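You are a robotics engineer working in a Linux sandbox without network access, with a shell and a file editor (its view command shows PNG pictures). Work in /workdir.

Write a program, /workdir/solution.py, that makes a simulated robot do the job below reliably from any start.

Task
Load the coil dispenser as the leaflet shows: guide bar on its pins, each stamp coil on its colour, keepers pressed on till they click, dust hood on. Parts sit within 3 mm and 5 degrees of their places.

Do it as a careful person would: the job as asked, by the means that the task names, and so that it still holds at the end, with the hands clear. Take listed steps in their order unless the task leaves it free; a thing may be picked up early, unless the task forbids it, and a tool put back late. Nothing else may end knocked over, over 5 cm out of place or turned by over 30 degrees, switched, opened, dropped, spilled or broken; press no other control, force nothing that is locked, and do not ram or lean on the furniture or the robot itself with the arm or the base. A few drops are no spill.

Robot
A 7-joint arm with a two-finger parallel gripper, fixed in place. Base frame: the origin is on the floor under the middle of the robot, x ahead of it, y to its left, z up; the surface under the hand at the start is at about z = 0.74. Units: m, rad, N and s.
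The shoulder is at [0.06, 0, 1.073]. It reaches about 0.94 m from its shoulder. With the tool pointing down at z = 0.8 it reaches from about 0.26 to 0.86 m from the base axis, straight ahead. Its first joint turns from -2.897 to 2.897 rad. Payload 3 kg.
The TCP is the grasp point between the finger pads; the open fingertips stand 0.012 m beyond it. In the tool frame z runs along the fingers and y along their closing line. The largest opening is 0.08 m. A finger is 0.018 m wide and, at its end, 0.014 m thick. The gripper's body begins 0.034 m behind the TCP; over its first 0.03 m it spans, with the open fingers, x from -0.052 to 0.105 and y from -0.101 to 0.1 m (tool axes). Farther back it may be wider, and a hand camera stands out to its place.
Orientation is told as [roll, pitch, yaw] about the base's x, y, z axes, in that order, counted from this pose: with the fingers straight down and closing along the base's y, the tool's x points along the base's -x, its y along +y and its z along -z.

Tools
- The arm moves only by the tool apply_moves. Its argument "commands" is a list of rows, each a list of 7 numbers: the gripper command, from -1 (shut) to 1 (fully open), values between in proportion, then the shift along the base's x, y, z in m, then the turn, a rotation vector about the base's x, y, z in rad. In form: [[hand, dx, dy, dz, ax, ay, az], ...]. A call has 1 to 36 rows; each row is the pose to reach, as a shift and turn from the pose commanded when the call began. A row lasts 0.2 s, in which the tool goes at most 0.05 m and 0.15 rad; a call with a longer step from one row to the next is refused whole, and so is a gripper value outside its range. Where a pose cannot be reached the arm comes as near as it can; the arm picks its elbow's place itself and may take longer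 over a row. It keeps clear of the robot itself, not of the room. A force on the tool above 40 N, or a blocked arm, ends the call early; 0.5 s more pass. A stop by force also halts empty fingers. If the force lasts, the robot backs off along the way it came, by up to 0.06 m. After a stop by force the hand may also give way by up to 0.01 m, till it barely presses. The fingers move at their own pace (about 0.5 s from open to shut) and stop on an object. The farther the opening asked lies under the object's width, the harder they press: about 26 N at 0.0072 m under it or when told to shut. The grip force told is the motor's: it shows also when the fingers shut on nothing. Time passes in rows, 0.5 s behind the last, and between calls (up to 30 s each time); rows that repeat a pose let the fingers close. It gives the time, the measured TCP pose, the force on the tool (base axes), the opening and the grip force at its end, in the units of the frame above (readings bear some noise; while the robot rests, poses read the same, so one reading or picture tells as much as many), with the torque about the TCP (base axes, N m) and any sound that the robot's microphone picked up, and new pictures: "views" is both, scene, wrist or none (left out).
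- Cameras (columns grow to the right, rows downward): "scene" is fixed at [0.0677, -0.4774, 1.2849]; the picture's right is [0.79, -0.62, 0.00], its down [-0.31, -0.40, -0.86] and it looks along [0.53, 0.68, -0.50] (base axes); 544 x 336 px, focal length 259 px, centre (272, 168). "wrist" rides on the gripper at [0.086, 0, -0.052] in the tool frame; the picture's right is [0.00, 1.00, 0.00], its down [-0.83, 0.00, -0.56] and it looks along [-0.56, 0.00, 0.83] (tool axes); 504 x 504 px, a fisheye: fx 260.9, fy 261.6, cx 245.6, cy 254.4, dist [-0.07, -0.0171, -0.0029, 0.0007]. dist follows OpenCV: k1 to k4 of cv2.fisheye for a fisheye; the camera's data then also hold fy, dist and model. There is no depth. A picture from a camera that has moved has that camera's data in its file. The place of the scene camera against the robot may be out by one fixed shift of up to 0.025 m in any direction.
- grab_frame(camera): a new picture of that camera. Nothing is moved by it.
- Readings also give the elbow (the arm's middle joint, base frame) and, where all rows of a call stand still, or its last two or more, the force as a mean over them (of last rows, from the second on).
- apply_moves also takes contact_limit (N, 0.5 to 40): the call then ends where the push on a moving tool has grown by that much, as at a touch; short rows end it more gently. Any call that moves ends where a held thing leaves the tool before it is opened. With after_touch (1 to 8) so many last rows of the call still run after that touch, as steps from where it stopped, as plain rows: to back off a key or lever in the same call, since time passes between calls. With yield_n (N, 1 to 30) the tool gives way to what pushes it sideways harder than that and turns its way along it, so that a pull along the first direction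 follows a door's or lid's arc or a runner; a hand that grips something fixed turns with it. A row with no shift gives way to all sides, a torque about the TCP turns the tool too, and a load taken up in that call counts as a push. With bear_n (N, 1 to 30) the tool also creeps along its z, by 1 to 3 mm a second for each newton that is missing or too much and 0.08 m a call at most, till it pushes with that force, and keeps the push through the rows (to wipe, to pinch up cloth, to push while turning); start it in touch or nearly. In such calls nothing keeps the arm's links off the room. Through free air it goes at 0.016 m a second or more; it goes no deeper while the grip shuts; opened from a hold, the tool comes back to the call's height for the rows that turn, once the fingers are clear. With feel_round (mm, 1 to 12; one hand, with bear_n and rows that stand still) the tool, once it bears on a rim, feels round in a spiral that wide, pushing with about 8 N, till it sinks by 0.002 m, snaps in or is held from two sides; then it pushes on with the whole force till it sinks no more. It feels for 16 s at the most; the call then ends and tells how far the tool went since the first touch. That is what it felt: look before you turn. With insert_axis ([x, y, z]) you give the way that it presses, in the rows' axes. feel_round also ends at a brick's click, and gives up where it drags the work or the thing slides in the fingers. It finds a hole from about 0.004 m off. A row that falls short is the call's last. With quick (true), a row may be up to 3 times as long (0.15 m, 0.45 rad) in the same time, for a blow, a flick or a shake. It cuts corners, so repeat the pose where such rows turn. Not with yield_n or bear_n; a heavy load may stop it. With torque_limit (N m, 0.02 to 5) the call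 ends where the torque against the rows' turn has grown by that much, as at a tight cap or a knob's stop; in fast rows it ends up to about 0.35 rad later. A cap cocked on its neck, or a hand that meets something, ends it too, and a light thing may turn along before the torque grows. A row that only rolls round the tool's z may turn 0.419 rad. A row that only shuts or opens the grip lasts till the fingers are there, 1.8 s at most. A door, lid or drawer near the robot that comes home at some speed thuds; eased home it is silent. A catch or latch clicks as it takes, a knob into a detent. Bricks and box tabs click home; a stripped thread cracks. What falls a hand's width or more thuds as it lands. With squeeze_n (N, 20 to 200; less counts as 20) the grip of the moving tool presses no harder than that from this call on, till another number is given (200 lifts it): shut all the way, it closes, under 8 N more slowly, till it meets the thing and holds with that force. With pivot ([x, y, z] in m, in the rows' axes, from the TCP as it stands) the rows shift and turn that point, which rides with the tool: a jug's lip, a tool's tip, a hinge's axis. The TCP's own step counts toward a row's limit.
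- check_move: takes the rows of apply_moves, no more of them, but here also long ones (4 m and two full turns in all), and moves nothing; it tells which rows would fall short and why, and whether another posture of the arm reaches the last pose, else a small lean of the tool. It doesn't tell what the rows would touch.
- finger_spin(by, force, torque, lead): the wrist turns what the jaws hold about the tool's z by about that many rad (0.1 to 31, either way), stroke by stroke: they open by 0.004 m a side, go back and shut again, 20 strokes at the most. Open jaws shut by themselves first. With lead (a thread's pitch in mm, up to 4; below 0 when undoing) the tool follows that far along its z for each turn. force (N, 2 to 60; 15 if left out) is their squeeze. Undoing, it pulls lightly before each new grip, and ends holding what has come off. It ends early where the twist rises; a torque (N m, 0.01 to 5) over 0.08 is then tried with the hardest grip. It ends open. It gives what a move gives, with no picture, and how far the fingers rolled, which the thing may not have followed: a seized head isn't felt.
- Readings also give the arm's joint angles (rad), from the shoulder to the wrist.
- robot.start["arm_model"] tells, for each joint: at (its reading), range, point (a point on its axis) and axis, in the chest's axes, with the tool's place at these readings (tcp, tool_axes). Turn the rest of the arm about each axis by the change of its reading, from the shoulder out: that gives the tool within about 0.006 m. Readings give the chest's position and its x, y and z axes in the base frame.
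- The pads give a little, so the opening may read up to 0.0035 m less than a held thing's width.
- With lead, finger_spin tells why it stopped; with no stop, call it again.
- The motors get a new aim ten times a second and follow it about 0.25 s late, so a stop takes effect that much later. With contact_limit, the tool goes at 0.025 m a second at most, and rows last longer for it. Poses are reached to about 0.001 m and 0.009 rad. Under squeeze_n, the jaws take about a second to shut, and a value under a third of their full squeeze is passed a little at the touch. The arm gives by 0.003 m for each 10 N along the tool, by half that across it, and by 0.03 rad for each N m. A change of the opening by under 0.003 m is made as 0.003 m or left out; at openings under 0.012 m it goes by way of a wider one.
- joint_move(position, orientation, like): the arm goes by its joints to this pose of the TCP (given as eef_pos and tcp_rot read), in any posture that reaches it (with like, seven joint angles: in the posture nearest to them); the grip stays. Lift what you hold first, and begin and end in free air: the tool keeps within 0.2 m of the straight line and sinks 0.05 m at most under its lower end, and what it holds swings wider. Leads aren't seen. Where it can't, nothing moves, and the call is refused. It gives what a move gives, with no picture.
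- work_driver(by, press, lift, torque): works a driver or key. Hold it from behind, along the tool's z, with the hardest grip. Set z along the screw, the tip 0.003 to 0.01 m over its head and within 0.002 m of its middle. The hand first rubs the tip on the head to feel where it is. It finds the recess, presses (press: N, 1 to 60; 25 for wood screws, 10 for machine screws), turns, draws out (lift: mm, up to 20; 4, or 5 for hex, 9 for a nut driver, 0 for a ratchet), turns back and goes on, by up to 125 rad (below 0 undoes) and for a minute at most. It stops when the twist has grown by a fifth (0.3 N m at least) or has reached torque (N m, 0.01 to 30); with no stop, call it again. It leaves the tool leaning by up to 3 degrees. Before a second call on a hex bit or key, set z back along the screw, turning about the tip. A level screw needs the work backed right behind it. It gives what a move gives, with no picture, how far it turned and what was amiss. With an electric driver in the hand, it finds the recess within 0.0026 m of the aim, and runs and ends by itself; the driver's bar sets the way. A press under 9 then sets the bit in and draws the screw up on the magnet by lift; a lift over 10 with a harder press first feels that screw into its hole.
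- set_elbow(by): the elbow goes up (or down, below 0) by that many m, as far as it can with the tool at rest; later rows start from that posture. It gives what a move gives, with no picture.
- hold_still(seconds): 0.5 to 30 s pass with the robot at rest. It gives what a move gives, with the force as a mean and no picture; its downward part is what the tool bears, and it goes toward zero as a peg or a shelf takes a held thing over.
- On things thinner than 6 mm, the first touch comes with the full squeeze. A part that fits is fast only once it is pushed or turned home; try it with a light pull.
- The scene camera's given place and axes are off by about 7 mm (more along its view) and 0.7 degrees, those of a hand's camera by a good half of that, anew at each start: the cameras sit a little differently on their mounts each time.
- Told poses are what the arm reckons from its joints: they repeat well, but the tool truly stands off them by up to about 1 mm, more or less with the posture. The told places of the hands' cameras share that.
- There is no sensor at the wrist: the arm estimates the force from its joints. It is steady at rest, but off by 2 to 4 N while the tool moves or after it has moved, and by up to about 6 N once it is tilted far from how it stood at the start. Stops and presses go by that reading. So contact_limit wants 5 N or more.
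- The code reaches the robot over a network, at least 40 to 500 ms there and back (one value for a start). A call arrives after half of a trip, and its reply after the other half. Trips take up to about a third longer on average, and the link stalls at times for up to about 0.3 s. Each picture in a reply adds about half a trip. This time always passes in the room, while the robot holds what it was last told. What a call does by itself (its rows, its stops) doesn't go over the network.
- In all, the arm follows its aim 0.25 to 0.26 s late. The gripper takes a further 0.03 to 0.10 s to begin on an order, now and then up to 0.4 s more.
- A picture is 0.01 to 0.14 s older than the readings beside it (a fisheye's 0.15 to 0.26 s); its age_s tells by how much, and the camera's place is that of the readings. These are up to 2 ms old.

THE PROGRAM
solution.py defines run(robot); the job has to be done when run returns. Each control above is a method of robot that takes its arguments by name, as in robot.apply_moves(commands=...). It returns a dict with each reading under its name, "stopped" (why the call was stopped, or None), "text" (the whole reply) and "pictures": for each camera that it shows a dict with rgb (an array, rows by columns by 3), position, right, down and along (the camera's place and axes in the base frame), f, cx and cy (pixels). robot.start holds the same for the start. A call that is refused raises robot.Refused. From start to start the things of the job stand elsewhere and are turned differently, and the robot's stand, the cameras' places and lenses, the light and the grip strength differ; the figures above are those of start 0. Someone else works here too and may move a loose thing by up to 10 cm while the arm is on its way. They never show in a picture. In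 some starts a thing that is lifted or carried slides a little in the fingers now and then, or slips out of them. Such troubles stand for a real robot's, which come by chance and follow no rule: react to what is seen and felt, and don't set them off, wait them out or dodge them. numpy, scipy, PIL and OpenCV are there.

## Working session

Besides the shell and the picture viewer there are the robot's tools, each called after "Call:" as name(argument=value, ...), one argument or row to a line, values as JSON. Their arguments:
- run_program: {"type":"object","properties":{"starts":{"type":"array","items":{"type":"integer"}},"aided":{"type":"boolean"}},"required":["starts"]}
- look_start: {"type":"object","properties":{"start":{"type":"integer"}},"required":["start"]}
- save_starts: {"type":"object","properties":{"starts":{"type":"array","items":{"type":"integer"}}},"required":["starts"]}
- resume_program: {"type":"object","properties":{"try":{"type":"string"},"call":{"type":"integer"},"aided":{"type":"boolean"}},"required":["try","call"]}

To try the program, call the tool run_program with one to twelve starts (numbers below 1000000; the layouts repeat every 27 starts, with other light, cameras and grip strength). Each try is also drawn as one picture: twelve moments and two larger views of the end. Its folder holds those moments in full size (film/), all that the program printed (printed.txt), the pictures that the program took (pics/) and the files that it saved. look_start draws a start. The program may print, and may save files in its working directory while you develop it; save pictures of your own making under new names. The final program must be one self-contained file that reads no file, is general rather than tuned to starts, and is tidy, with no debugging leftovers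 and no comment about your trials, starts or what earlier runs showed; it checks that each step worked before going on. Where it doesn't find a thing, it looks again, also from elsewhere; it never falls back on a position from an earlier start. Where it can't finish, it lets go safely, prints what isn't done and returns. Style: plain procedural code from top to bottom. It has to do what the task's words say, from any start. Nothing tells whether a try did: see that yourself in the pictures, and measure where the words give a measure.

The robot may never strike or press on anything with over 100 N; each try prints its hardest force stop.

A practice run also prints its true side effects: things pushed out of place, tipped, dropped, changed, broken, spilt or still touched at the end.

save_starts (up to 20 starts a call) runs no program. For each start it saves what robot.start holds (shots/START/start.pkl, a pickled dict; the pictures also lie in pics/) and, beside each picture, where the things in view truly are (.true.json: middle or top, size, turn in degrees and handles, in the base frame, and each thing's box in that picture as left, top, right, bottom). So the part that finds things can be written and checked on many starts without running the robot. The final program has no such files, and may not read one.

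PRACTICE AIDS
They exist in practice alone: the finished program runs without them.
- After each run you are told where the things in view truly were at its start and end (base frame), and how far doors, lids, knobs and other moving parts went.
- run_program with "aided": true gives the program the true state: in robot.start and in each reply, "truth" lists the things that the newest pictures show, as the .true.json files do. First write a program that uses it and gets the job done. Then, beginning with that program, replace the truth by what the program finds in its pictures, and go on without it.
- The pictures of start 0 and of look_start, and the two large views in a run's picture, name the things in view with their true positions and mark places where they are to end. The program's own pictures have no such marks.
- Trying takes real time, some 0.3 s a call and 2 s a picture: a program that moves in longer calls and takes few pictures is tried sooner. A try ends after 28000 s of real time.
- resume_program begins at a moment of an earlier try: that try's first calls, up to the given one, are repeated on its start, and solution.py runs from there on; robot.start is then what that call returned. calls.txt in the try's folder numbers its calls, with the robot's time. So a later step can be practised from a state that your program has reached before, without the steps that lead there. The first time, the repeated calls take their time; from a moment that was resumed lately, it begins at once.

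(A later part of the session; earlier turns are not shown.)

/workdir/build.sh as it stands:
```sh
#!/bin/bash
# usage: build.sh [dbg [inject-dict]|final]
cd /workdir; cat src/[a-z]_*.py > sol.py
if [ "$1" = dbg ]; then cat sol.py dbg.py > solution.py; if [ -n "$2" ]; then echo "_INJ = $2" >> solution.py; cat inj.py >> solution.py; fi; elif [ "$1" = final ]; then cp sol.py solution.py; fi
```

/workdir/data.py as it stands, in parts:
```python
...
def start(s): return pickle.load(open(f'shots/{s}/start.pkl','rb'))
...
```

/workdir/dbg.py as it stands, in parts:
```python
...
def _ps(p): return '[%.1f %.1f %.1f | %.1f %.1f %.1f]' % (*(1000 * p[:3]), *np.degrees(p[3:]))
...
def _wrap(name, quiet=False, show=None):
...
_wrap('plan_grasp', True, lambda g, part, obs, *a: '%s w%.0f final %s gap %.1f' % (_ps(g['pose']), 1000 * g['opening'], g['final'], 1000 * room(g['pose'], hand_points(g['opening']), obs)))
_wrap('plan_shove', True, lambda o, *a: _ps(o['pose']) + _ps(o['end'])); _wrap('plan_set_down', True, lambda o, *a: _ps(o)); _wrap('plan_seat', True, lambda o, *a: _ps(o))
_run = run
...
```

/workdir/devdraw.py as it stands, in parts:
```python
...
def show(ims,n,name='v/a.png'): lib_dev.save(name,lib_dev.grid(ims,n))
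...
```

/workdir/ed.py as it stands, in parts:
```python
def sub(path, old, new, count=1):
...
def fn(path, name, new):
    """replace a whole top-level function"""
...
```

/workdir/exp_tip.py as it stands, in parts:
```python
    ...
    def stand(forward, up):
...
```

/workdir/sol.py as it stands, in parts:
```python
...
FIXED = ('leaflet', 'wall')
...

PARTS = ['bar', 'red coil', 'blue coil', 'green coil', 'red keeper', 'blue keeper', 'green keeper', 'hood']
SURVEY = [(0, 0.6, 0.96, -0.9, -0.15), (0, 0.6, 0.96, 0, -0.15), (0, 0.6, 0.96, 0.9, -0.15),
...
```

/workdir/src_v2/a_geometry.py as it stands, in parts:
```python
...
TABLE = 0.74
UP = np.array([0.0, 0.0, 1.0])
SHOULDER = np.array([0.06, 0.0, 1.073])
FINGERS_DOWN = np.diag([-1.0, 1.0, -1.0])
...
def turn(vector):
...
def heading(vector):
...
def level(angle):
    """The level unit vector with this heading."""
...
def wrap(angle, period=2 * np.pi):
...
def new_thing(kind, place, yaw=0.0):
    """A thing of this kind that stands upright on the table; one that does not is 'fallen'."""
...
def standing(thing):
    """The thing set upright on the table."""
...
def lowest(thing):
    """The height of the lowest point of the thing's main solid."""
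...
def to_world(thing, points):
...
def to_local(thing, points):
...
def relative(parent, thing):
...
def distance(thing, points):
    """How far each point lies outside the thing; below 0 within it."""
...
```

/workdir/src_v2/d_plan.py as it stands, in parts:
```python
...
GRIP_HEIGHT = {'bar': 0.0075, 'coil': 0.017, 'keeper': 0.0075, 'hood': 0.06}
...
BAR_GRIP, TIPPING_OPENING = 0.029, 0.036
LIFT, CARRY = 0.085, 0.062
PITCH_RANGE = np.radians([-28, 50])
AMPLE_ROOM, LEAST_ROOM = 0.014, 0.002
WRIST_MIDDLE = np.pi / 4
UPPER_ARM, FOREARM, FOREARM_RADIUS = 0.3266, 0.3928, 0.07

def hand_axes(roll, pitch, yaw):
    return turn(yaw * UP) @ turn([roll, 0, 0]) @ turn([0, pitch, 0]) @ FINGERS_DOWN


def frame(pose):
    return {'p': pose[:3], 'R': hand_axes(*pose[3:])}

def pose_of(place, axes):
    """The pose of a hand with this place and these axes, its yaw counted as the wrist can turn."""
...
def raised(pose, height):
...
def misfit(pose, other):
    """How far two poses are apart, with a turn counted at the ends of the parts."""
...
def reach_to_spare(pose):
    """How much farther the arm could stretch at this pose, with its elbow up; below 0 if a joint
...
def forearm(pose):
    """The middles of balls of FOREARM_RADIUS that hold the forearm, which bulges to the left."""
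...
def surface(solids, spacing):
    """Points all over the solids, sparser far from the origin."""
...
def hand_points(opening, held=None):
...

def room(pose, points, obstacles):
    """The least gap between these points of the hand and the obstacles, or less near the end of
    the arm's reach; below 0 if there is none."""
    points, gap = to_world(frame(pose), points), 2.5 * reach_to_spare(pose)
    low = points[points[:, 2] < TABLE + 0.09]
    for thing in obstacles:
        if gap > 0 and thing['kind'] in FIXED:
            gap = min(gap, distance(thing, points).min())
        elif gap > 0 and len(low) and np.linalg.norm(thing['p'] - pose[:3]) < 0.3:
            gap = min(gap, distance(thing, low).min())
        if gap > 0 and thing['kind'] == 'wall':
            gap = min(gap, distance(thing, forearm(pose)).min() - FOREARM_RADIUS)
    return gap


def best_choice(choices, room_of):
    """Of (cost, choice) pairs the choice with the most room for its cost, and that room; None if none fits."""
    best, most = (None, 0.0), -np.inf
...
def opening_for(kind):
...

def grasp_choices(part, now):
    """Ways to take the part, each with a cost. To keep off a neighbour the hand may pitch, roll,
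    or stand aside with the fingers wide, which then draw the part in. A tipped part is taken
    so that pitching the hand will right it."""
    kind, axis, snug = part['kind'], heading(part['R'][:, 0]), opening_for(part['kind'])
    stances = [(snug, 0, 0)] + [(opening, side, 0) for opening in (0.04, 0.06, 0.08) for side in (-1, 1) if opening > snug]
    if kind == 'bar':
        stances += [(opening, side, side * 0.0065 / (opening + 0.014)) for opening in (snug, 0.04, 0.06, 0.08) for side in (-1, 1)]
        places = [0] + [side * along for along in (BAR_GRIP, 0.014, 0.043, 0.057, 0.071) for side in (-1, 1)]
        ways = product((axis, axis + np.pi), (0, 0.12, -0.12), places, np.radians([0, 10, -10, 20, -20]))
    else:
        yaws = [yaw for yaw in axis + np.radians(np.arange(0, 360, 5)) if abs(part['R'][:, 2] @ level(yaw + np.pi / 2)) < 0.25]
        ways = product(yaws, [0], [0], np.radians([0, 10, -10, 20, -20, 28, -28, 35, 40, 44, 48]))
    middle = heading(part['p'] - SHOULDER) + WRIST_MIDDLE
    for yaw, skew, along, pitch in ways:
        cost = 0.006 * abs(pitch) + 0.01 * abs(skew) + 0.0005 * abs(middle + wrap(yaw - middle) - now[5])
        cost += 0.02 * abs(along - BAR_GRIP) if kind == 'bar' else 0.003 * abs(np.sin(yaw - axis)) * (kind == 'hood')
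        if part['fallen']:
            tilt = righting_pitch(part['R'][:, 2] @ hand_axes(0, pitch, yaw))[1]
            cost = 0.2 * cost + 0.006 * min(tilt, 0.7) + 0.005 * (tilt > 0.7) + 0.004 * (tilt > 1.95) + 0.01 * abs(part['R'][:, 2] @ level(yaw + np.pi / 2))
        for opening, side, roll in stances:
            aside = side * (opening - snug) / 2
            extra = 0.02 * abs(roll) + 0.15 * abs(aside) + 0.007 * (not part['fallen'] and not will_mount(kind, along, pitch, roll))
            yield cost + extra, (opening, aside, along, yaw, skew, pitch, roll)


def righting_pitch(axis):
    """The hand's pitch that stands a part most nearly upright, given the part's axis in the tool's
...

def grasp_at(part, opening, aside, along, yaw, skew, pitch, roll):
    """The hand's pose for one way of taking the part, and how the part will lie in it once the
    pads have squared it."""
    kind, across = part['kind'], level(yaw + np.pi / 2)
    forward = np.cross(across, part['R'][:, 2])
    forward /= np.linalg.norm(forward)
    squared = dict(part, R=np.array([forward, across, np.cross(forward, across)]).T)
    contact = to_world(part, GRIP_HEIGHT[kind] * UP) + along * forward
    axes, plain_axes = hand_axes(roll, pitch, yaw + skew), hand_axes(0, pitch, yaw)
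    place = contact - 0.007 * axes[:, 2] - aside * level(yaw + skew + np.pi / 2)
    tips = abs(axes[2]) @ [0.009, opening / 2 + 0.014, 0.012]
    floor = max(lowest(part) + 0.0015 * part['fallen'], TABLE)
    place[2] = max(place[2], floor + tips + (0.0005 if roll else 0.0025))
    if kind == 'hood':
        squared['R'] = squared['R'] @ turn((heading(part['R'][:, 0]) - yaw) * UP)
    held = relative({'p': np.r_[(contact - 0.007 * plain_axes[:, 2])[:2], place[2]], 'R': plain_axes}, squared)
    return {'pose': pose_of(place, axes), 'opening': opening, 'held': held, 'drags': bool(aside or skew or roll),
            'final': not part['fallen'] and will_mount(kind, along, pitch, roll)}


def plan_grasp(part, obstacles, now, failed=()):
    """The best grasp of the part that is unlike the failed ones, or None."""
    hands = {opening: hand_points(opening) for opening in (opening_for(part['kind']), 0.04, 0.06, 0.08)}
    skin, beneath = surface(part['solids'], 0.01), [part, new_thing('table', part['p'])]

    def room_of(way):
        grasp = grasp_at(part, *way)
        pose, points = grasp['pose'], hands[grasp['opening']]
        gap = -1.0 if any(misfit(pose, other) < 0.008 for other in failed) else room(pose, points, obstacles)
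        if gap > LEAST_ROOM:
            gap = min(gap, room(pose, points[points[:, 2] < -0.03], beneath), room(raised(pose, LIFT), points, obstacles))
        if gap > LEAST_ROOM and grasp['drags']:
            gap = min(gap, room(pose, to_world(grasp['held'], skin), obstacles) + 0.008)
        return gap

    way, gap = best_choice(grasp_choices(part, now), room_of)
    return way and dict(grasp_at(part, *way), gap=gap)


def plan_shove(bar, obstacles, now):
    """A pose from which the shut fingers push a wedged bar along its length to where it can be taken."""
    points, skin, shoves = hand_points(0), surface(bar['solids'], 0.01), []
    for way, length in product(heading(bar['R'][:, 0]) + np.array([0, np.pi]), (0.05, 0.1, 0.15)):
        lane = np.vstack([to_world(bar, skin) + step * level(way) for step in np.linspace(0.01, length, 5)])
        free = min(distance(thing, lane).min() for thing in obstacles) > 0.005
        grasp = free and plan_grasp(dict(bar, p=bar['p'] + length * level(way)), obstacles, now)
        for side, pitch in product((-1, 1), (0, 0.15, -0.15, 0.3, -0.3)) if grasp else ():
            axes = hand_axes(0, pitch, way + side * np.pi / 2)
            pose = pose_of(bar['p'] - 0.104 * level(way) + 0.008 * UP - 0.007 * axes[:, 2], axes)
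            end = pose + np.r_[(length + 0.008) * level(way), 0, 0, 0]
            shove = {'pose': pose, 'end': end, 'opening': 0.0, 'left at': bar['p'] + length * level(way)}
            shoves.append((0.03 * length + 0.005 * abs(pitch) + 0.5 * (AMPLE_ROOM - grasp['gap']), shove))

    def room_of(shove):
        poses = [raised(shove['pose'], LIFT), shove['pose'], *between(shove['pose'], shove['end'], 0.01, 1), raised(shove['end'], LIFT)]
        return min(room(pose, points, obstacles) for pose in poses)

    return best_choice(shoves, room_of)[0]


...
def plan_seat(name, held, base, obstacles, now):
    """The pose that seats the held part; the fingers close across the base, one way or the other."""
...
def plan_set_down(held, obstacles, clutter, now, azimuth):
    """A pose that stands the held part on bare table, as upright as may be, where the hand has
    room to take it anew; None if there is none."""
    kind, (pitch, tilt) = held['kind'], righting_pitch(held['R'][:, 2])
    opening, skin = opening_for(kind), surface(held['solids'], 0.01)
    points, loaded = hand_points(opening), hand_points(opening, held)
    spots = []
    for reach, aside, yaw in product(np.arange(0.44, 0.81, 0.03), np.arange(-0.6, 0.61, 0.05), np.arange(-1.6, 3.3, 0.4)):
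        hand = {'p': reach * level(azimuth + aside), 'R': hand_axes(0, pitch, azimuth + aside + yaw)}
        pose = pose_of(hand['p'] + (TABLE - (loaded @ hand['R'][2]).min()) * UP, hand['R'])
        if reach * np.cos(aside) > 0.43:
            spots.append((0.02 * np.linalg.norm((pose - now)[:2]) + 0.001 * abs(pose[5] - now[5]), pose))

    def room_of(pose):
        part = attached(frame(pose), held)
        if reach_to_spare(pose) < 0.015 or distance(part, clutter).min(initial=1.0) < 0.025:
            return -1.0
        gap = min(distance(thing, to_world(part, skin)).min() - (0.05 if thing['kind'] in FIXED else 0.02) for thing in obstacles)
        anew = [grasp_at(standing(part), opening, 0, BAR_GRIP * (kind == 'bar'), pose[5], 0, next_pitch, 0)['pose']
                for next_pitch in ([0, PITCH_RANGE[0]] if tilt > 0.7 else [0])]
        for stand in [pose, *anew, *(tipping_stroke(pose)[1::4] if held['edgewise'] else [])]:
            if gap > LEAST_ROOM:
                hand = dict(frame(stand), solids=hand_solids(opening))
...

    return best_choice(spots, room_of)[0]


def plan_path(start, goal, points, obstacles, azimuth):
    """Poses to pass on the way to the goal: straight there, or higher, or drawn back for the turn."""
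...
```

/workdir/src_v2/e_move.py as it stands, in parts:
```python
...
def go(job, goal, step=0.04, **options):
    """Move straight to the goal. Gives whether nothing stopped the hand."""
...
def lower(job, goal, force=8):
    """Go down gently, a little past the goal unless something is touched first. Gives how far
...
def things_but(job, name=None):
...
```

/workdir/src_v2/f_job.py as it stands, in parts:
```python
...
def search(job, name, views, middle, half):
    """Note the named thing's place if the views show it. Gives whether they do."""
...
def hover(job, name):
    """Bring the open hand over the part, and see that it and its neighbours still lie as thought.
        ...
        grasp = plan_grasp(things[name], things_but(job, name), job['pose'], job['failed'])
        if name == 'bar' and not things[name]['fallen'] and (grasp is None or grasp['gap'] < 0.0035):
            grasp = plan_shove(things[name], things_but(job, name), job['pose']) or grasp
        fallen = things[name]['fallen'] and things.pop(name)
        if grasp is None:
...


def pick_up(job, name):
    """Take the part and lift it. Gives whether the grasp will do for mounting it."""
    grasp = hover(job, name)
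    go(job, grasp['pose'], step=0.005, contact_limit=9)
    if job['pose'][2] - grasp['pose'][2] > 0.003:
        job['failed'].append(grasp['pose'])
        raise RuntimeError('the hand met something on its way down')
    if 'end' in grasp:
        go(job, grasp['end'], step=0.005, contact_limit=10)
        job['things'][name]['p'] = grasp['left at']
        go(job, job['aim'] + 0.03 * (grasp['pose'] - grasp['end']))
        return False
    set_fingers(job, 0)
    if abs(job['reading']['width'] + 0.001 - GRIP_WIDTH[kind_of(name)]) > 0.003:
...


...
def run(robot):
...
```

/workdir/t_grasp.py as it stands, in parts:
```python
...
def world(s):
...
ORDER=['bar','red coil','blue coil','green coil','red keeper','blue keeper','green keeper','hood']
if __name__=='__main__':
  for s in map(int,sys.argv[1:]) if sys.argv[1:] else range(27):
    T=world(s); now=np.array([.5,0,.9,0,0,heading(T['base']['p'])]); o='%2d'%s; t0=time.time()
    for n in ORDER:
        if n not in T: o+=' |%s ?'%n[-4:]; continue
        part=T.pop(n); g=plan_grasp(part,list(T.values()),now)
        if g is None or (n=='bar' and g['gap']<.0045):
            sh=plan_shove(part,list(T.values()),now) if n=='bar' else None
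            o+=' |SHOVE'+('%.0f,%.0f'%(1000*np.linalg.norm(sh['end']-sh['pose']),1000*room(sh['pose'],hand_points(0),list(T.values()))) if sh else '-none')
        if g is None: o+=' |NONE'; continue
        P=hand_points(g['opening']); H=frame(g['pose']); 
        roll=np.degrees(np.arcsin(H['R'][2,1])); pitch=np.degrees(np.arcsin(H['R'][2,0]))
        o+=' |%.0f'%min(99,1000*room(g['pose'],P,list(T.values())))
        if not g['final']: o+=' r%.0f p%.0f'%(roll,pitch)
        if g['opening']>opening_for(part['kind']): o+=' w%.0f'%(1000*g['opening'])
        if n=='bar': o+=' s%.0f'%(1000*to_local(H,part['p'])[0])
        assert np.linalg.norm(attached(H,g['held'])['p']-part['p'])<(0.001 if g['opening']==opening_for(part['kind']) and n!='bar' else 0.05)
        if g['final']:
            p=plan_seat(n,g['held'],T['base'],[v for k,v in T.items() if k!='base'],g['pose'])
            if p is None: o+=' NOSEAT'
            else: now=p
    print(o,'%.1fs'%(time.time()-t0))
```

```bash
cd /workdir && cat > t_e.py <<'E'
from ed import *
D='d_plan.py'
sub(D,"LIFT, CARRY = 0.085, 0.062","LIFT, CARRY = 0.085, 0.07")
fn(D,'grasp_choices','''
def grasp_choices(part, now):
    """Ways to take the part, each with a cost. To reach it or to keep off a neighbour the hand may
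    pitch. A tipped part is taken so that pitching the hand will right it."""
    kind, axis = part['kind'], heading(part['R'][:, 0])
    if kind == 'bar':
        places = [0] + [side * along for along in (BAR_GRIP, 0.014, 0.043, 0.057, 0.071) for side in (-1, 1)]
        ways = product(places, (axis, axis + np.pi), np.radians([0, 10, -10, 20, -20]))
    else:
        yaws = [yaw for yaw in axis + np.radians(np.arange(0, 360, 7.5)) if abs(part['R'][:, 2] @ level(yaw + np.pi / 2)) < 0.25]
        ways = product([0], yaws, np.radians([0, 10, -10, 20, -20, 28, -28, 35, 42, 48]))
    middle = heading(part['p'] - SHOULDER) + WRIST_MIDDLE
    for along, yaw, pitch in ways:
        cost = 0.006 * abs(pitch) + 0.0005 * abs(middle + wrap(yaw - middle) - now[5])
        cost += 0.02 * abs(along - BAR_GRIP) if kind == 'bar' else 0.003 * abs(np.sin(yaw - axis)) * (kind == 'hood')
        if part['fallen']:
            tilt = righting_pitch(part['R'][:, 2] @ hand_axes(0, pitch, yaw))[1]
            cost = 0.2 * cost + 0.006 * min(tilt, 0.7) + 0.005 * (tilt > 0.7) + 0.004 * (tilt > 1.95)
            cost += 0.01 * abs(part['R'][:, 2] @ level(yaw + np.pi / 2))
        yield cost + 0.007 * (not part['fallen'] and not will_mount(part, along, pitch)), (along, yaw, pitch)
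''')
fn(D,'will_mount','''
def will_mount(part, along, pitch):
    """Whether a grasp will do for mounting; after any other the part is set down in the open
    and taken anew."""
    return not part['fallen'] and pitch == 0 and (part['kind'] != 'bar' or abs(along) == BAR_GRIP)
''')
fn(D,'grasp_at','''
def grasp_at(part, along, yaw, pitch):
    """The hand's pose for one way of taking the part, and how the part will lie in it once the
    pads have squared it."""
    kind, across, axes = part['kind'], level(yaw + np.pi / 2), hand_axes(0, pitch, yaw)
    forward = np.cross(across, part['R'][:, 2])
    forward /= np.linalg.norm(forward)
    squared = dict(part, R=np.array([forward, across, np.cross(forward, across)]).T)
    if kind == 'hood':
        squared['R'] = squared['R'] @ turn((heading(part['R'][:, 0]) - yaw) * UP)
    place = to_world(part, GRIP_HEIGHT[kind] * UP) + along * forward - 0.007 * axes[:, 2]
    floor = max(lowest(part) + 0.0015 * part['fallen'], TABLE)
    place[2] = max(place[2], floor + abs(axes[2]) @ [0.009, 0, 0.012] + 0.0025)
    return {'pose': pose_of(place, axes), 'opening': opening_for(kind), 'held': relative({'p': place, 'R': axes}, squared),
            'final': will_mount(part, along, pitch)}
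''')
fn(D,'plan_grasp','''
def plan_grasp(part, obstacles, now, failed=()):
    """The best grasp of the part that is unlike the failed ones, or None."""
    points, beneath = hand_points(opening_for(part['kind'])), [part, new_thing('table', part['p'])]

    def room_of(way):
        pose = grasp_at(part, *way)['pose']
        gap = -1.0 if any(misfit(pose, other) < 0.008 for other in failed) else room(pose, points, obstacles)
        if gap > LEAST_ROOM:
            gap = min(gap, room(pose, points[points[:, 2] < -0.03], beneath), room(raised(pose, LIFT), points, obstacles))
        return gap

    way, gap = best_choice(grasp_choices(part, now), room_of)
    return way and dict(grasp_at(part, *way), gap=gap)
''')
fn(D,'plan_shove','''
def pressing_stands(part, points, obstacles, now):
    """The handiest poses in which the shut fingers touch the middle of the part's top, with their costs."""
    solid, table, stands = part['solids'][0], [new_thing('table', part['p'])], []
    top = to_world(part, solid['middle'])
    top[2] += top[2] - lowest(part)
    for yaw, roll, pitch in product(np.radians(np.arange(0, 360, 15)), (0, 0.25, -0.25, 0.5, -0.5), (0, 0.25, -0.25, 0.5, 0.75)):
        axes = hand_axes(roll, pitch, heading(part['R'][:, 0]) + yaw)
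        pose = pose_of(top + axes @ (np.sign(axes[2].round(3)) * [0.009, 0.014, 0.012]), axes)
        gap = min(room(pose, points, obstacles), AMPLE_ROOM)
        if gap > LEAST_ROOM:
            gap = min(gap, room(pose, points[points[:, 2] < -0.03], table), room(raised(pose, LIFT), points, obstacles))
        if gap > LEAST_ROOM:
            stands.append((0.006 * np.hypot(roll, pitch) + 0.0003 * abs(pose[5] - now[5]) + AMPLE_ROOM - gap, pose))
    return sorted(stands, key=lambda stand: stand[0])[:12]


def plan_drag(part, obstacles, clutter, now, azimuth):
    """A stroke in which the shut fingers, pressing on the part, slide it to where it is easily
    taken; None if there is none."""
    points, skin = hand_points(0), to_world(part, surface(part['solids'], 0.008))
    stands, drags = pressing_stands(part, points, obstacles, now), []
    snug = [min(distance(thing, skin).min() - 0.001, 0.006) for thing in obstacles]
    for way in heading(part['R'][:, 0]) + np.radians(np.arange(0, 360, 15)) if stands else ():
        for length in np.arange(0.02, 0.21, 0.02):
            shift = length * level(way)
            there = dict(part, p=part['p'] + shift)
            if (any(distance(thing, skin + shift).min() < least for thing, least in zip(obstacles, snug))
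                    or distance(there, clutter).min(initial=1.0) < 0.005 or there['p'] @ level(azimuth) < NEAR_EDGE):
                break
            drags.append((0.03 * length, {'shift': shift, 'left': there, 'opening': 0.0}))

    def room_of(drag):
        grasp = plan_grasp(drag['left'], obstacles, now)
        if grasp is None:
            return -1.0
        stroke = [np.r_[share * drag['shift'], 0, 0, 0] for share in np.linspace(0, 1, 6)]
        drag['pose'], gap = best_choice(stands, lambda pose: min(room(pose + step, points, obstacles) for step in stroke))
        return min(gap + 0.004, grasp['gap'] - 0.003 * (not grasp['final']))

    drag, gap = best_choice(drags, room_of)
    return drag and dict(drag, gap=gap)
''')
sub(D,"anew = [grasp_at(standing(part), opening, 0, BAR_GRIP * (kind == 'bar'), pose[5], 0, next_pitch, 0)['pose']","anew = [grasp_at(standing(part), BAR_GRIP * (kind == 'bar'), pose[5], next_pitch)['pose']")
sub(D,"if reach * np.cos(aside) > 0.43:","if reach * np.cos(aside) > NEAR_EDGE:")
sub(D,"AMPLE_ROOM, LEAST_ROOM = 0.014, 0.002","AMPLE_ROOM, FAIR_ROOM, LEAST_ROOM = 0.014, 0.007, 0.002\nNEAR_EDGE = 0.43")
F='f_job.py'
sub(F,'''        if name == 'bar' and not things[name]['fallen'] and (grasp is None or grasp['gap'] < 0.0035):
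            grasp = plan_shove(things[name], things_but(job, name), job['pose']) or grasp
''','''        if lowest(things[name]) < TABLE + 0.003 and (grasp is None or grasp['gap'] < FAIR_ROOM):
            grasp = plan_drag(things[name], things_but(job, name), job['clutter'], job['pose'], job['azimuth']) or grasp
''')
sub(F,'''    grasp = hover(job, name)
    go(job''','''    grasp = hover(job, name)
    if 'shift' in grasp:
        drag(job, name, grasp)
        return False
    go(job''')
sub(F,'''    if 'end' in grasp:
        go(job, grasp['end'], step=0.005, contact_limit=10)
        job['things'][name]['p'] = grasp['left at']
        go(job, job['aim'] + 0.03 * (grasp['pose'] - grasp['end']))
        return False
''','')
sub(F,'''def pick_up(job, name):''','''def drag(job, name, stroke):
    """Press the shut fingers on the part and slide it into the open."""
    if abs(lower(job, raised(stroke['pose'], -0.003), 6) - 0.003) > 0.004:
        raise RuntimeError('the fingers did not come to rest on it')
    go(job, raised(job['aim'], -0.002))
    go(job, job['aim'] + np.r_[stroke['shift'], 0, 0, 0], step=0.005, contact_limit=15)
    if not stroke['left']['fallen']:
        job['things'][name] = stroke['left']


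def pick_up(job, name):''')
s=open('dbg.py').read()
s=s.replace("_wrap('plan_shove', True, lambda o, *a: _ps(o['pose']) + _ps(o['end']))","_wrap('plan_drag', True, lambda o, *a: _ps(o['pose']) + ' by %s gap %.1f' % (1000 * o['shift'], 1000 * o['gap']))")
open('dbg.py','w').write(s)
s=open('t_grasp.py').read()
s=s[:s.index("if __name__")]+'''if __name__=='__main__':
  for s in map(int,sys.argv[1:]) if sys.argv[1:] else range(27):
    T=world(s); az=heading(T['base']['p']); now=np.array([*(.5*level(az))[:2],.9,0,0,az]); o='%2d'%s; t0=time.time()
    for n in ORDER:
        if n not in T: o+=' |%s ?'%n[-4:]; continue
        part=T.pop(n); O=list(T.values()); g=plan_grasp(part,O,now); o+=' |'
        if g is None or g['gap']<FAIR_ROOM:
            d=plan_drag(part,O,np.zeros((0,3)),now,az)
            o+='(%s)DRAG'%(g and '%.0f'%(1000*g['gap']))+('%.0f r%.0f p%.0f g%.0f '%(1000*np.linalg.norm(d['shift']),*np.degrees(d['pose'][3:5]),1000*room(d['pose'],hand_points(0),O)) if d else '-none ')
            if d:
                if plan_path(now,raised(d['pose'],LIFT),hand_points(0),O,az) is None: o+=' NOPATH '
                part=d['left']; g=plan_grasp(part,O,now)
        if g is None: o+='NONE'; continue
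        P=hand_points(g['opening'])
        o+='%.0f'%min(99,1000*room(g['pose'],P,O))
        if plan_path(now,raised(g['pose'],LIFT),P,O,az) is None: o+=' NOPATH'
        if not g['final']: o+=' p%.0f'%np.degrees(g['pose'][4])
        if n=='bar': o+=' s%.0f'%(1000*to_local(frame(g['pose']),part['p'])[0])
        if g['final']:
            p=plan_seat(n,g['held'],T['base'],[v for k,v in T.items() if k!='base'],g['pose'])
            if p is None: o+=' NOSEAT'
            else: now=raised(p,.06)
    print(o,'%.1fs'%(time.time()-t0))
'''
open('t_grasp.py','w').write(s)
E
python t_e.py && ./build.sh dbg && OMP_NUM_THREADS=1 python t_grasp.py
```

```text
 0 |40 s29 |31 p10 |17 |20 |37 |40 |22 p-10 |80 1.4s
 1 |30 s29 |13 p42 |14 |56 |16 |29 |24 |99 1.5s
 2 |31 s29 |23 |42 |37 p20 |20 |11 |40 |99 1.1s
 3 |(None)DRAG200 r14 p14 g15 6 s29 |32 |18 p-20 |46 |14 |23 p28 |19 p10 |69 28.0s
 4 |23 s29 |40 |16 p35 |60 |17 p-10 |17 |46 |99 1.3s
 5 |(5)DRAG20 r0 p0 g29 17 s29 |55 |53 |51 |27 |57 p-20 |27 p-20 |99 8.2s
 6 |(None)DRAG200 r0 p14 g16 14 p10 s68 |18 p-20 |19 p35 |45 |25 |55 |32 |86 32.7s
 7 |(None)DRAG-none NONE |28 |89 |55 |(None)DRAG-none NONE |14 |42 |75 21.4s
 8 |(3)DRAG40 r0 p0 g30 14 s29 |24 |33 |10 p-28 |31 p-20 |57 |82 |74 23.8s
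 9 |8 s29 |47 |20 |14 |15 p35 |68 |15 |57 1.7s
10 |13 p20 s63 |32 |55 |63 |42 |15 p-20 |52 |99 2.8s
11 |(5)DRAG100 r0 p0 g14 13 s29 |18 p10 |41 |49 |20 p35 |28 |34 p-20 |99 27.3s
12 |18 p0 s-43 |16 |25 |20 |9 |27 p-20 |18 |99 2.0s
13 |(None)DRAG60 r0 p-14 g22 21 s29 |18 |41 |89 |15 |22 |17 p-10 |92 18.6s
14 |(None)DRAG-none NONE |81 |39 |46 |9 |19 p-10 |48 |66 16.8s
15 |14 p0 s71 |35 p-10 |33 |61 |57 |13 p-20 |51 |91 0.9s
16 |(None)DRAG-none NONE |24 |39 |65 |14 |8 p48 |16 |99 17.4s
17 |18 p0 s57 |33 |16 p-20 |48 |46 |23 |22 |99 1.3s
18 |(4)DRAG100 r0 p0 g14 17 s-29 |37 |26 p-10 |53 |28 |23 |24 |92 19.6s
19 |(None)DRAG40 r0 p0 g24 14 s29 |14 |36 |18 |26 p28 |23 |(6)DRAG20 r29 p29 g14 19 p35 |99 102.1s
20 |12 s-29 |54 |20 p42 |43 |46 |29 |55 |72 1.3s
21 |14 s29 |44 |58 |41 p-20 |21 |14 |24 |99 1.1s
22 |14 s29 |29 p-10 |14 |18 |23 |21 |18 |99 0.9s
23 |(4)DRAG20 r0 p0 g22 16 s29 |17 |34 |50 |33 p-20 |16 |18 |99 8.8s
24 |17 s29 |36 |64 |43 |9 p-20 |58 |16 |91 1.3s
25 |(None)DRAG40 r0 p0 g35 14 s29 |27 |53 |17 p-20 |19 |36 p35 |36 |99 14.9s
26 |22 p0 s71 |19 |41 |24 |24 |45 |15 |99 0.6s
```

```bash
cd /workdir && cat > topdraw.py <<'E'
from sol import *
def top(T,extra=(),az=0,size=520,scale=760):
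    im=np.full((size,size,3),245,np.uint8); R=turn(-az*UP)
    def px(P):
        Q=P@R.T; return np.int32(np.c_[size/2-(Q[:,1]-0.08)*scale,size-(Q[:,0]-0.35)*scale])
    for n,t in list(T.items())+list(extra):
        for s in t['solids'][:1] if t.get('kind') in('base','hood','wall') else t['solids']:
            if t.get('kind')=='wall': s=dict(s,half=np.array([1.5,.003,0]),middle=np.zeros(3))
            P=to_world(t,surface([s],.01 if t.get('kind') not in FIXED else .1))
            col={'red':(220,0,0),'blue':(0,0,220),'green':(0,150,0)}.get(n.split()[0],(90,90,90)) if 'keeper' not in n else (200,160,0)
            cv2.polylines(im,[cv2.convexHull(px(P))],True,(255,0,255) if n=='hand' else col,1)
    a=np.linspace(-2,2,200)
    for r in(.786,.88): cv2.polylines(im,[px(np.c_[.06+r*np.cos(a),r*np.sin(a),0*a])],False,(150,200,200),1)
    return im
E
cat > t_tmp.py <<'E'
from t_grasp import *
from topdraw import top
from devdraw import show
ims=[]
for s in (7,14,16,3,6,19):
    T=world(s); az=heading(T['leaflet']['R'][:,0]); ims.append(top(T,az=az)); cv2.putText(ims[-1],str(s),(5,20),0,.7,(0,0,0))
    for n in ('bar','red keeper'):
        O=[t for k,t in T.items() if k!=n]; now=np.array([*(.5*level(az))[:2],.9,0,0,az])
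        st=pressing_stands(T[n],hand_points(0),O,now); print(s,n,len(st),[np.round(np.degrees(p[3:])).tolist()+[round(1000*room(p,hand_points(0),O))] for c,p in st[:3]])
show(ims,3)
E
OMP_NUM_THREADS=1 python t_tmp.py
```

```text
7 bar 12 [[0.0, 0.0, -32.0, 13], [0.0, 0.0, -17.0, 13], [0.0, 0.0, -2.0, 13]]
7 red keeper 0 []
14 bar 12 [[0.0, 0.0, 14.0, 13], [0.0, 0.0, 74.0, 13], [0.0, 0.0, 44.0, 13]]
14 red keeper 12 [[0.0, 0.0, -5.0, 14], [0.0, 0.0, -20.0, 19], [0.0, 0.0, -35.0, 19]]
16 bar 12 [[0.0, 0.0, 43.0, 13], [-14.0, 0.0, 43.0, 15], [0.0, 0.0, 58.0, 13]]
16 red keeper 12 [[0.0, 0.0, 41.0, 38], [0.0, 0.0, 56.0, 38], [0.0, 0.0, 26.0, 38]]
3 bar 12 [[0.0, 0.0, -6.0, 13], [14.0, 0.0, -6.0, 17], [0.0, 0.0, 9.0, 13]]
3 red keeper 12 [[0.0, 0.0, -4.0, 33], [0.0, 0.0, 11.0, 33], [0.0, 0.0, -19.0, 28]]
6 bar 12 [[0.0, 0.0, 19.0, 14], [0.0, 0.0, 4.0, 13], [0.0, 14.0, 4.0, 16]]
6 red keeper 12 [[0.0, 0.0, -26.0, 25], [0.0, 0.0, 34.0, 34], [0.0, 0.0, -41.0, 30]]
19 bar 12 [[0.0, 0.0, 39.0, 26], [0.0, 0.0, 54.0, 24], [0.0, 0.0, 24.0, 15]]
19 red keeper 12 [[-29.0, 0.0, 139.0, 36], [0.0, 29.0, 229.0, 35], [-14.0, 29.0, 214.0, 21]]
```

View /workdir/v/a.png

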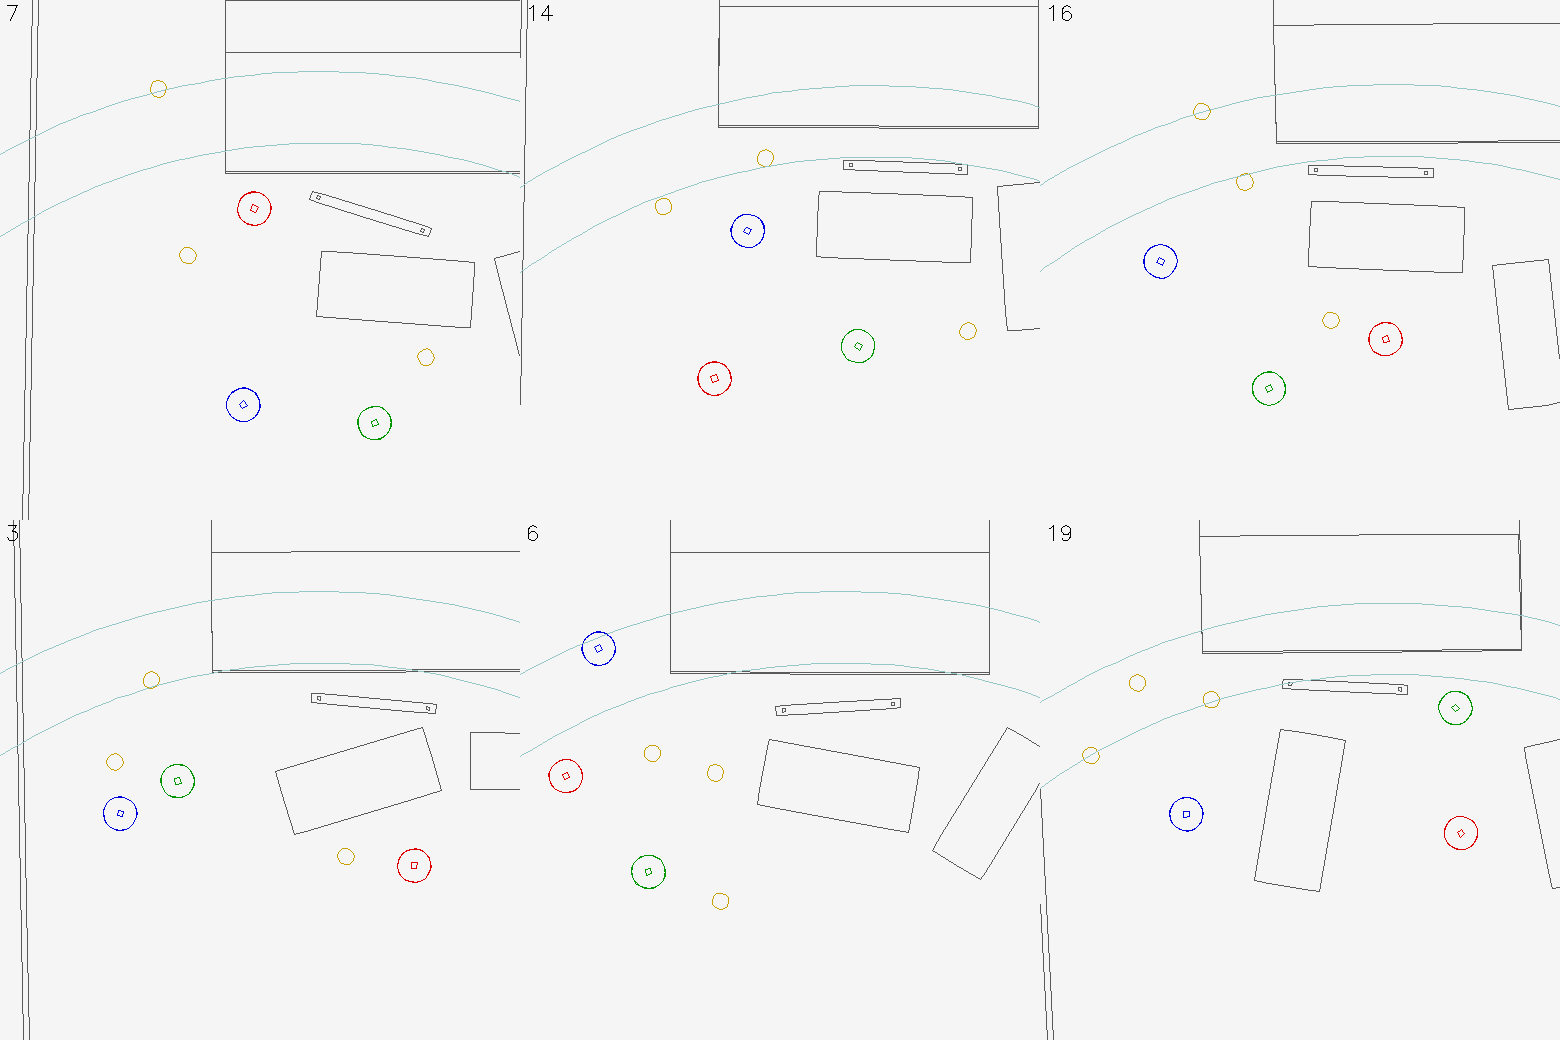

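```bash
cd /workdir && cat > t_e.py <<'E'
from ed import *
import re
D='d_plan.py'
old=open('src_v2/d_plan.py').read()
def oldfn(name):
    i=old.index('\ndef %s('%name)+1; return old[i:i+re.search(r'\n\n\n(?=\S)',old[i:]).start()]
fn(D,'grasp_choices','''
def grasp_choices(part, now):
    """Ways to take the part, each with a cost. To reach it or to keep off a neighbour the hand may
    pitch. At the bar it may also roll, or stand aside with the fingers wide, which then draw the
    bar in. A tipped part is taken so that pitching the hand will right it."""
    kind, axis, snug = part['kind'], heading(part['R'][:, 0]), opening_for(part['kind'])
    stances = [(snug, 0, 0, 0)]
    if kind == 'bar':
        for opening, side, skew in product((snug, 0.04, 0.06, 0.08), (-1, 1), (0, 0.12, -0.12)):
            stances += [(opening, side * (opening - snug) / 2, skew, side * lift / (opening + 0.014)) for lift in (0, 0.0065)]
        places = [0] + [side * along for along in (BAR_GRIP, 0.014, 0.043, 0.057, 0.071) for side in (-1, 1)]
        ways = product(places, (axis, axis + np.pi), np.radians([0, 10, -10, 20, -20]))
    else:
        yaws = [yaw for yaw in axis + np.radians(np.arange(0, 360, 7.5)) if abs(part['R'][:, 2] @ level(yaw + np.pi / 2)) < 0.25]
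        ways = product([0], yaws, np.radians([0, 10, -10, 20, -20, 28, -28, 35, 42, 48]))
    middle = heading(part['p'] - SHOULDER) + WRIST_MIDDLE
    for along, yaw, pitch in ways:
        cost = 0.006 * abs(pitch) + 0.0005 * abs(middle + wrap(yaw - middle) - now[5])
        cost += 0.02 * abs(along - BAR_GRIP) if kind == 'bar' else 0.003 * abs(np.sin(yaw - axis)) * (kind == 'hood')
        if part['fallen']:
            tilt = righting_pitch(part['R'][:, 2] @ hand_axes(0, pitch, yaw))[1]
            cost = 0.2 * cost + 0.006 * min(tilt, 0.7) + 0.005 * (tilt > 0.7) + 0.004 * (tilt > 1.95)
            cost += 0.01 * abs(part['R'][:, 2] @ level(yaw + np.pi / 2))
        for opening, aside, skew, roll in stances:
            extra = 0.02 * abs(roll) + 0.15 * abs(aside) + 0.01 * abs(skew)
            extra += 0.007 * (not part['fallen'] and not will_mount(kind, along, pitch, roll))
            yield cost + extra, (opening, aside, along, yaw, skew, pitch, roll)
''')
for n in ('will_mount','grasp_at','plan_grasp'): fn(D,n,oldfn(n))
sub(D,"anew = [grasp_at(standing(part), BAR_GRIP * (kind == 'bar'), pose[5], next_pitch)['pose']","anew = [grasp_at(standing(part), opening, 0, BAR_GRIP * (kind == 'bar'), pose[5], 0, next_pitch, 0)['pose']")
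fn(D,'pressing_stands','''
def pressing_stands(part, obstacles, now):
    """The handiest poses, with their openings and costs, in which the shut fingers or one finger
    of the open hand touch the middle of the part's top."""
    hands, table, stands = {opening: hand_points(opening) for opening in (0, 0.08)}, new_thing('table', part['p']), []
    top = to_world(part, part['solids'][0]['middle'])
    top[2] += top[2] - lowest(part)
    leans = product((0, 0.25, -0.25, 0.5, -0.5), (0, 0.25, -0.25, 0.5, 0.7, 0.85))
    for (roll, pitch), yaw, side in product(leans, np.radians(np.arange(0, 360, 15)), (0, 1, -1)):
        axes, opening = hand_axes(roll, pitch, heading(part['R'][:, 0]) + yaw), 0.08 * abs(side)
        tip = [0, 0.047 * side, 0.012] - np.sign(axes[2].round(3)) * [0.009, 0.007 if side else 0.014, 0]
        pose, points = pose_of(top - axes @ tip, axes), hands[opening]
        gap = min(room(pose, points, obstacles), AMPLE_ROOM) if side * roll <= 0 else -1.0
        if gap > LEAST_ROOM:
            gap = min(gap, room(pose, points[points[:, 2] < -0.03], [table]), room(raised(pose, LIFT), points, obstacles))
        if gap > LEAST_ROOM:
            cost = 0.006 * np.hypot(roll, pitch) + 0.002 * abs(side) + 0.0003 * abs(pose[5] - now[5])
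            stands.append((cost + AMPLE_ROOM - gap, (pose, opening, points)))
    return sorted(stands, key=lambda stand: stand[0])[:20]
''')
fn(D,'plan_drag','''
def plan_drag(part, obstacles, clutter, now, azimuth):
    """A stroke in which the hand, pressing on the part, slides it to where it can be taken; None
    if there is none."""
    skin, stands, drags = to_world(part, surface(part['solids'], 0.008)), pressing_stands(part, obstacles, now), []
    snug = [min(distance(thing, skin).min() - 0.001, 0.006) for thing in obstacles]
    for way in heading(part['R'][:, 0]) + np.radians(np.arange(0, 360, 30 if part['kind'] == 'bar' else 15)):
        for step in range(1, 19) if stands else ():
            shift = 0.01 * step * level(way)
            there = dict(part, p=part['p'] + shift)
            if (any(distance(thing, skin + shift).min() < least for thing, least in zip(obstacles, snug))
                    or distance(there, clutter).min(initial=1.0) < 0.005 or there['p'] @ level(azimuth) < NEAR_EDGE):
                break
            if step in (2, 4, 7, 10, 14, 18):
                drags.append((0.0003 * step, {'shift': shift, 'left': there}))

    def room_of(drag):
        stroke = [np.r_[share * drag['shift'], 0, 0, 0] for share in np.linspace(0, 1, 6)]
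        stand, gap = best_choice(stands, lambda stand: min(room(stand[0] + step, stand[2], obstacles) for step in stroke))
        grasp = stand and plan_grasp(drag['left'], obstacles, now)
        if grasp is None:
            return -1.0
        drag['pose'], drag['opening'] = stand[:2]
        return min(gap + 0.006, grasp['gap'] + 0.003 * grasp['final'])

    drag, gap = best_choice(drags, room_of)
    return drag and dict(drag, gap=gap)
''')
s=open('t_grasp.py').read()
s=s.replace("'%.0f r%.0f p%.0f g%.0f '%(1000*np.linalg.norm(d['shift']),*np.degrees(d['pose'][3:5]),1000*room(d['pose'],hand_points(0),O))","'%.0f r%.0f p%.0f w%.0f g%.0f '%(1000*np.linalg.norm(d['shift']),*np.degrees(d['pose'][3:5]),1000*d['opening'],1000*room(d['pose'],hand_points(d['opening']),O))").replace("LIFT),hand_points(0),O,az)","LIFT),hand_points(d['opening']),O,az)")
s=s.replace("if not g['final']: o+=' p%.0f'%np.degrees(g['pose'][4])","if not g['final']: o+=' r%.0f p%.0f'%tuple(np.degrees(g['pose'][3:5]))\n        if n=='bar': o+=' w%.0f'%(1000*g['opening'])")
open('t_grasp.py','w').write(s)
E
python t_e.py && ./build.sh dbg && (OMP_NUM_THREADS=1 python t_grasp.py 3 5 6 7 8 9 10 11 > o0.txt & OMP_NUM_THREADS=1 python t_grasp.py 13 14 15 16 18 19 23 25 > o1.txt; wait; cat o0.txt o1.txt)
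```

```text
Still running in the background as job /tmp/bash_jobs.1000/5c678bc71e1c (pid 6255).
```

```bash
cd /workdir && ps aux | grep t_grasp | head; cat o0.txt o1.txt; kill -- -$(cat /tmp/bash_jobs.1000/5c678bc71e1c/pid); sleep 1; cat o0.txt o1.txt
```

```text
agent     6281  0.0  0.0   4320  2640 ?        S    18:33   0:00 grep t_grasp
```

```bash
cd /workdir && cat > t_tmp.py <<'E'
from t_grasp import *
import cProfile,pstats
T=world(16); az=heading(T['base']['p']); now=np.array([*(.5*level(az))[:2],.9,0,0,az]); part=T.pop('bar'); O=list(T.values())
print(len(hand_points(0.04)), len(list(grasp_choices(part,now))))
cProfile.run('g=plan_grasp(part,O,now)','/tmp/prof'); pstats.Stats('/tmp/prof').sort_stats('tottime').print_stats(9)
t0=time.time(); s=pressing_stands(part,O,now); print(time.time()-t0)
E
OMP_NUM_THREADS=1 timeout 100 python t_tmp.py | cut -c1-140 | grep -v "^$"
```

```text
1932 5390
Thu Dec 24 18:34:16 2026    /tmp/prof
         2450281 function calls in 15.151 seconds
   Ordered by: internal time
   List reduced from 105 to 9 due to restriction <9>
   ncalls  tottime  percall  cumtime  percall filename:lineno(function)
     9735    3.880    0.000    5.176    0.001 /workdir/sol.py:112(distance)
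    70071    3.496    0.000    3.496    0.000 {Rodrigues}
   136894    0.748    0.000    0.748    0.000 {method 'reduce' of 'numpy.ufunc' objects}
     5390    0.613    0.000    9.809    0.002 /workdir/sol.py:753(room)
    21560    0.582    0.000    4.123    0.000 /workdir/sol.py:662(hand_axes)
    16170    0.526    0.000    0.526    0.000 /workdir/sol.py:95(to_world)
   190695    0.499    0.000    0.499    0.000 {built-in method numpy.array}
     5390    0.427    0.000    5.164    0.001 /workdir/sol.py:826(grasp_at)
3.6632297039031982
```

```bash
cd /workdir && cat > t_e.py <<'E'
from ed import *
D='d_plan.py'
fn(D,'hand_axes','''
def hand_axes(roll, pitch, yaw):
    (cos_r, cos_p, cos_y), (sin_r, sin_p, sin_y) = np.cos([roll, pitch, yaw]), np.sin([roll, pitch, yaw])
    return (np.array([[cos_y, -sin_y, 0], [sin_y, cos_y, 0], [0, 0, 1]]) @ [[1, 0, 0], [0, cos_r, -sin_r], [0, sin_r, cos_r]]
            @ [[cos_p, 0, sin_p], [0, 1, 0], [-sin_p, 0, cos_p]] @ FINGERS_DOWN)
''')
fn(D,'room','''
def room(pose, points, obstacles):
    """The least gap between these points of the hand and the obstacles, or less near the end of
    the arm's reach; below 0 if there is none. A few of the points are tried first, for speed."""
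    hand, gap = frame(pose), 2.5 * reach_to_spare(pose)
    for some in (points[::17], points):
        some = to_world(hand, some)
        low = some[some[:, 2] < TABLE + 0.09]
        for thing in obstacles:
            if gap > 0 and thing['kind'] in FIXED:
                gap = min(gap, distance(thing, some).min())
            elif gap > 0 and len(low) and np.linalg.norm(thing['p'] - pose[:3]) < 0.3:
                gap = min(gap, distance(thing, low).min())
        if gap <= 0:
            return gap
    return min([gap] + [distance(wall, forearm(pose)).min() - FOREARM_RADIUS for wall in obstacles if wall['kind'] == 'wall'])
''')
sub(D,"np.arange(0, 360, 30 if part['kind'] == 'bar' else 15)","np.arange(0, 360, 45 if part['kind'] == 'bar' else 20)")
sub(D,"step in (2, 4, 7, 10, 14, 18)","step in (2, 5, 9, 13, 18)")
sub(D,"return min(gap + 0.006, grasp['gap'] + 0.003 * grasp['final'])","return min(gap + 0.006, 1.5 * grasp['gap'])")
E
python t_e.py && ./build.sh dbg && OMP_NUM_THREADS=1 timeout 100 python t_tmp.py | cut -c1-140 | grep -v "^$"; (OMP_NUM_THREADS=1 timeout 400 python -u t_grasp.py 3 5 6 7 8 9 10 11 > o0.txt & OMP_NUM_THREADS=1 timeout 400 python -u t_grasp.py 13 14 15 16 18 19 23 25 > o1.txt; wait; cat o0.txt o1.txt)
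```

```text
1932 5390
Thu Dec 24 18:35:00 2026    /tmp/prof
         2568121 function calls in 11.682 seconds
   Ordered by: internal time
   List reduced from 105 to 9 due to restriction <9>
   ncalls  tottime  percall  cumtime  percall filename:lineno(function)
    18553    3.117    0.000    4.463    0.000 /workdir/sol.py:112(distance)
    21560    0.869    0.000    0.980    0.000 /workdir/sol.py:662(hand_axes)
   179318    0.776    0.000    0.776    0.000 {method 'reduce' of 'numpy.ufunc' objects}
     5391    0.515    0.000    0.515    0.000 {Rodrigues}
     5390    0.490    0.000    3.984    0.001 /workdir/sol.py:830(grasp_at)
     5390    0.444    0.000    7.462    0.001 /workdir/sol.py:755(room)
3.2662246227264404
 3 |(2)DRAG180 r-14 p0 w80 g23 15 r-5 p0 w60 s70 |34 |18 r0 p-20 |46 |14 |23 r0 p28 |19 r0 p10 |69 195.6s
 5 |19 w60 s29 |55 |53 |51 |27 |57 r0 p-20 |27 r0 p-20 |99 1.6s
 6 |(2)DRAG50 r0 p14 w0 g16 13 r11 p0 w21 s71 |18 r0 p-20 |19 r0 p35 |45 |25 |55 |32 |86 156.1s
13 |13 r-4 p10 w80 s67 |17 |41 |89 |15 |22 |17 r0 p-10 |92 17.0s
14 |(5)DRAG50 r0 p0 w0 g13 7 r0 p-10 w80 s71 |81 |39 |46 |9 |19 r0 p-10 |48 |66 153.7s
15 |14 w40 s29 |14 r0 p-10 |29 |35 |57 |32 r0 p28 |51 |91 1.1s
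16 |(None)DRAG20 r14 p0 w0 g17 6 r0 p0 w80 s70 |24 |39 |65 |14 |8 r0 p48 |16 |99 144.3s
18 |9 w60 s29 |37 |26 r0 p-10 |53 |28 |23 |24 |92 1.5s
19 |(4)DRAG20 r0 p0 w0 g24 13 r4 p0 w80 s71 |14 |36 |18 |26 r0 p28 |23 |(6)DRAG20 r0 p40 w80 g35 19 r0 p35 |99 50.5s
23 |22 w60 s29 |17 |34 |50 |33 r0 p-20 |16 |18 |99 1.7s
25 |15 w80 s29 |30 |53 |26 r0 p-20 |19 |36 r0 p35 |36 |99 2.2s
```

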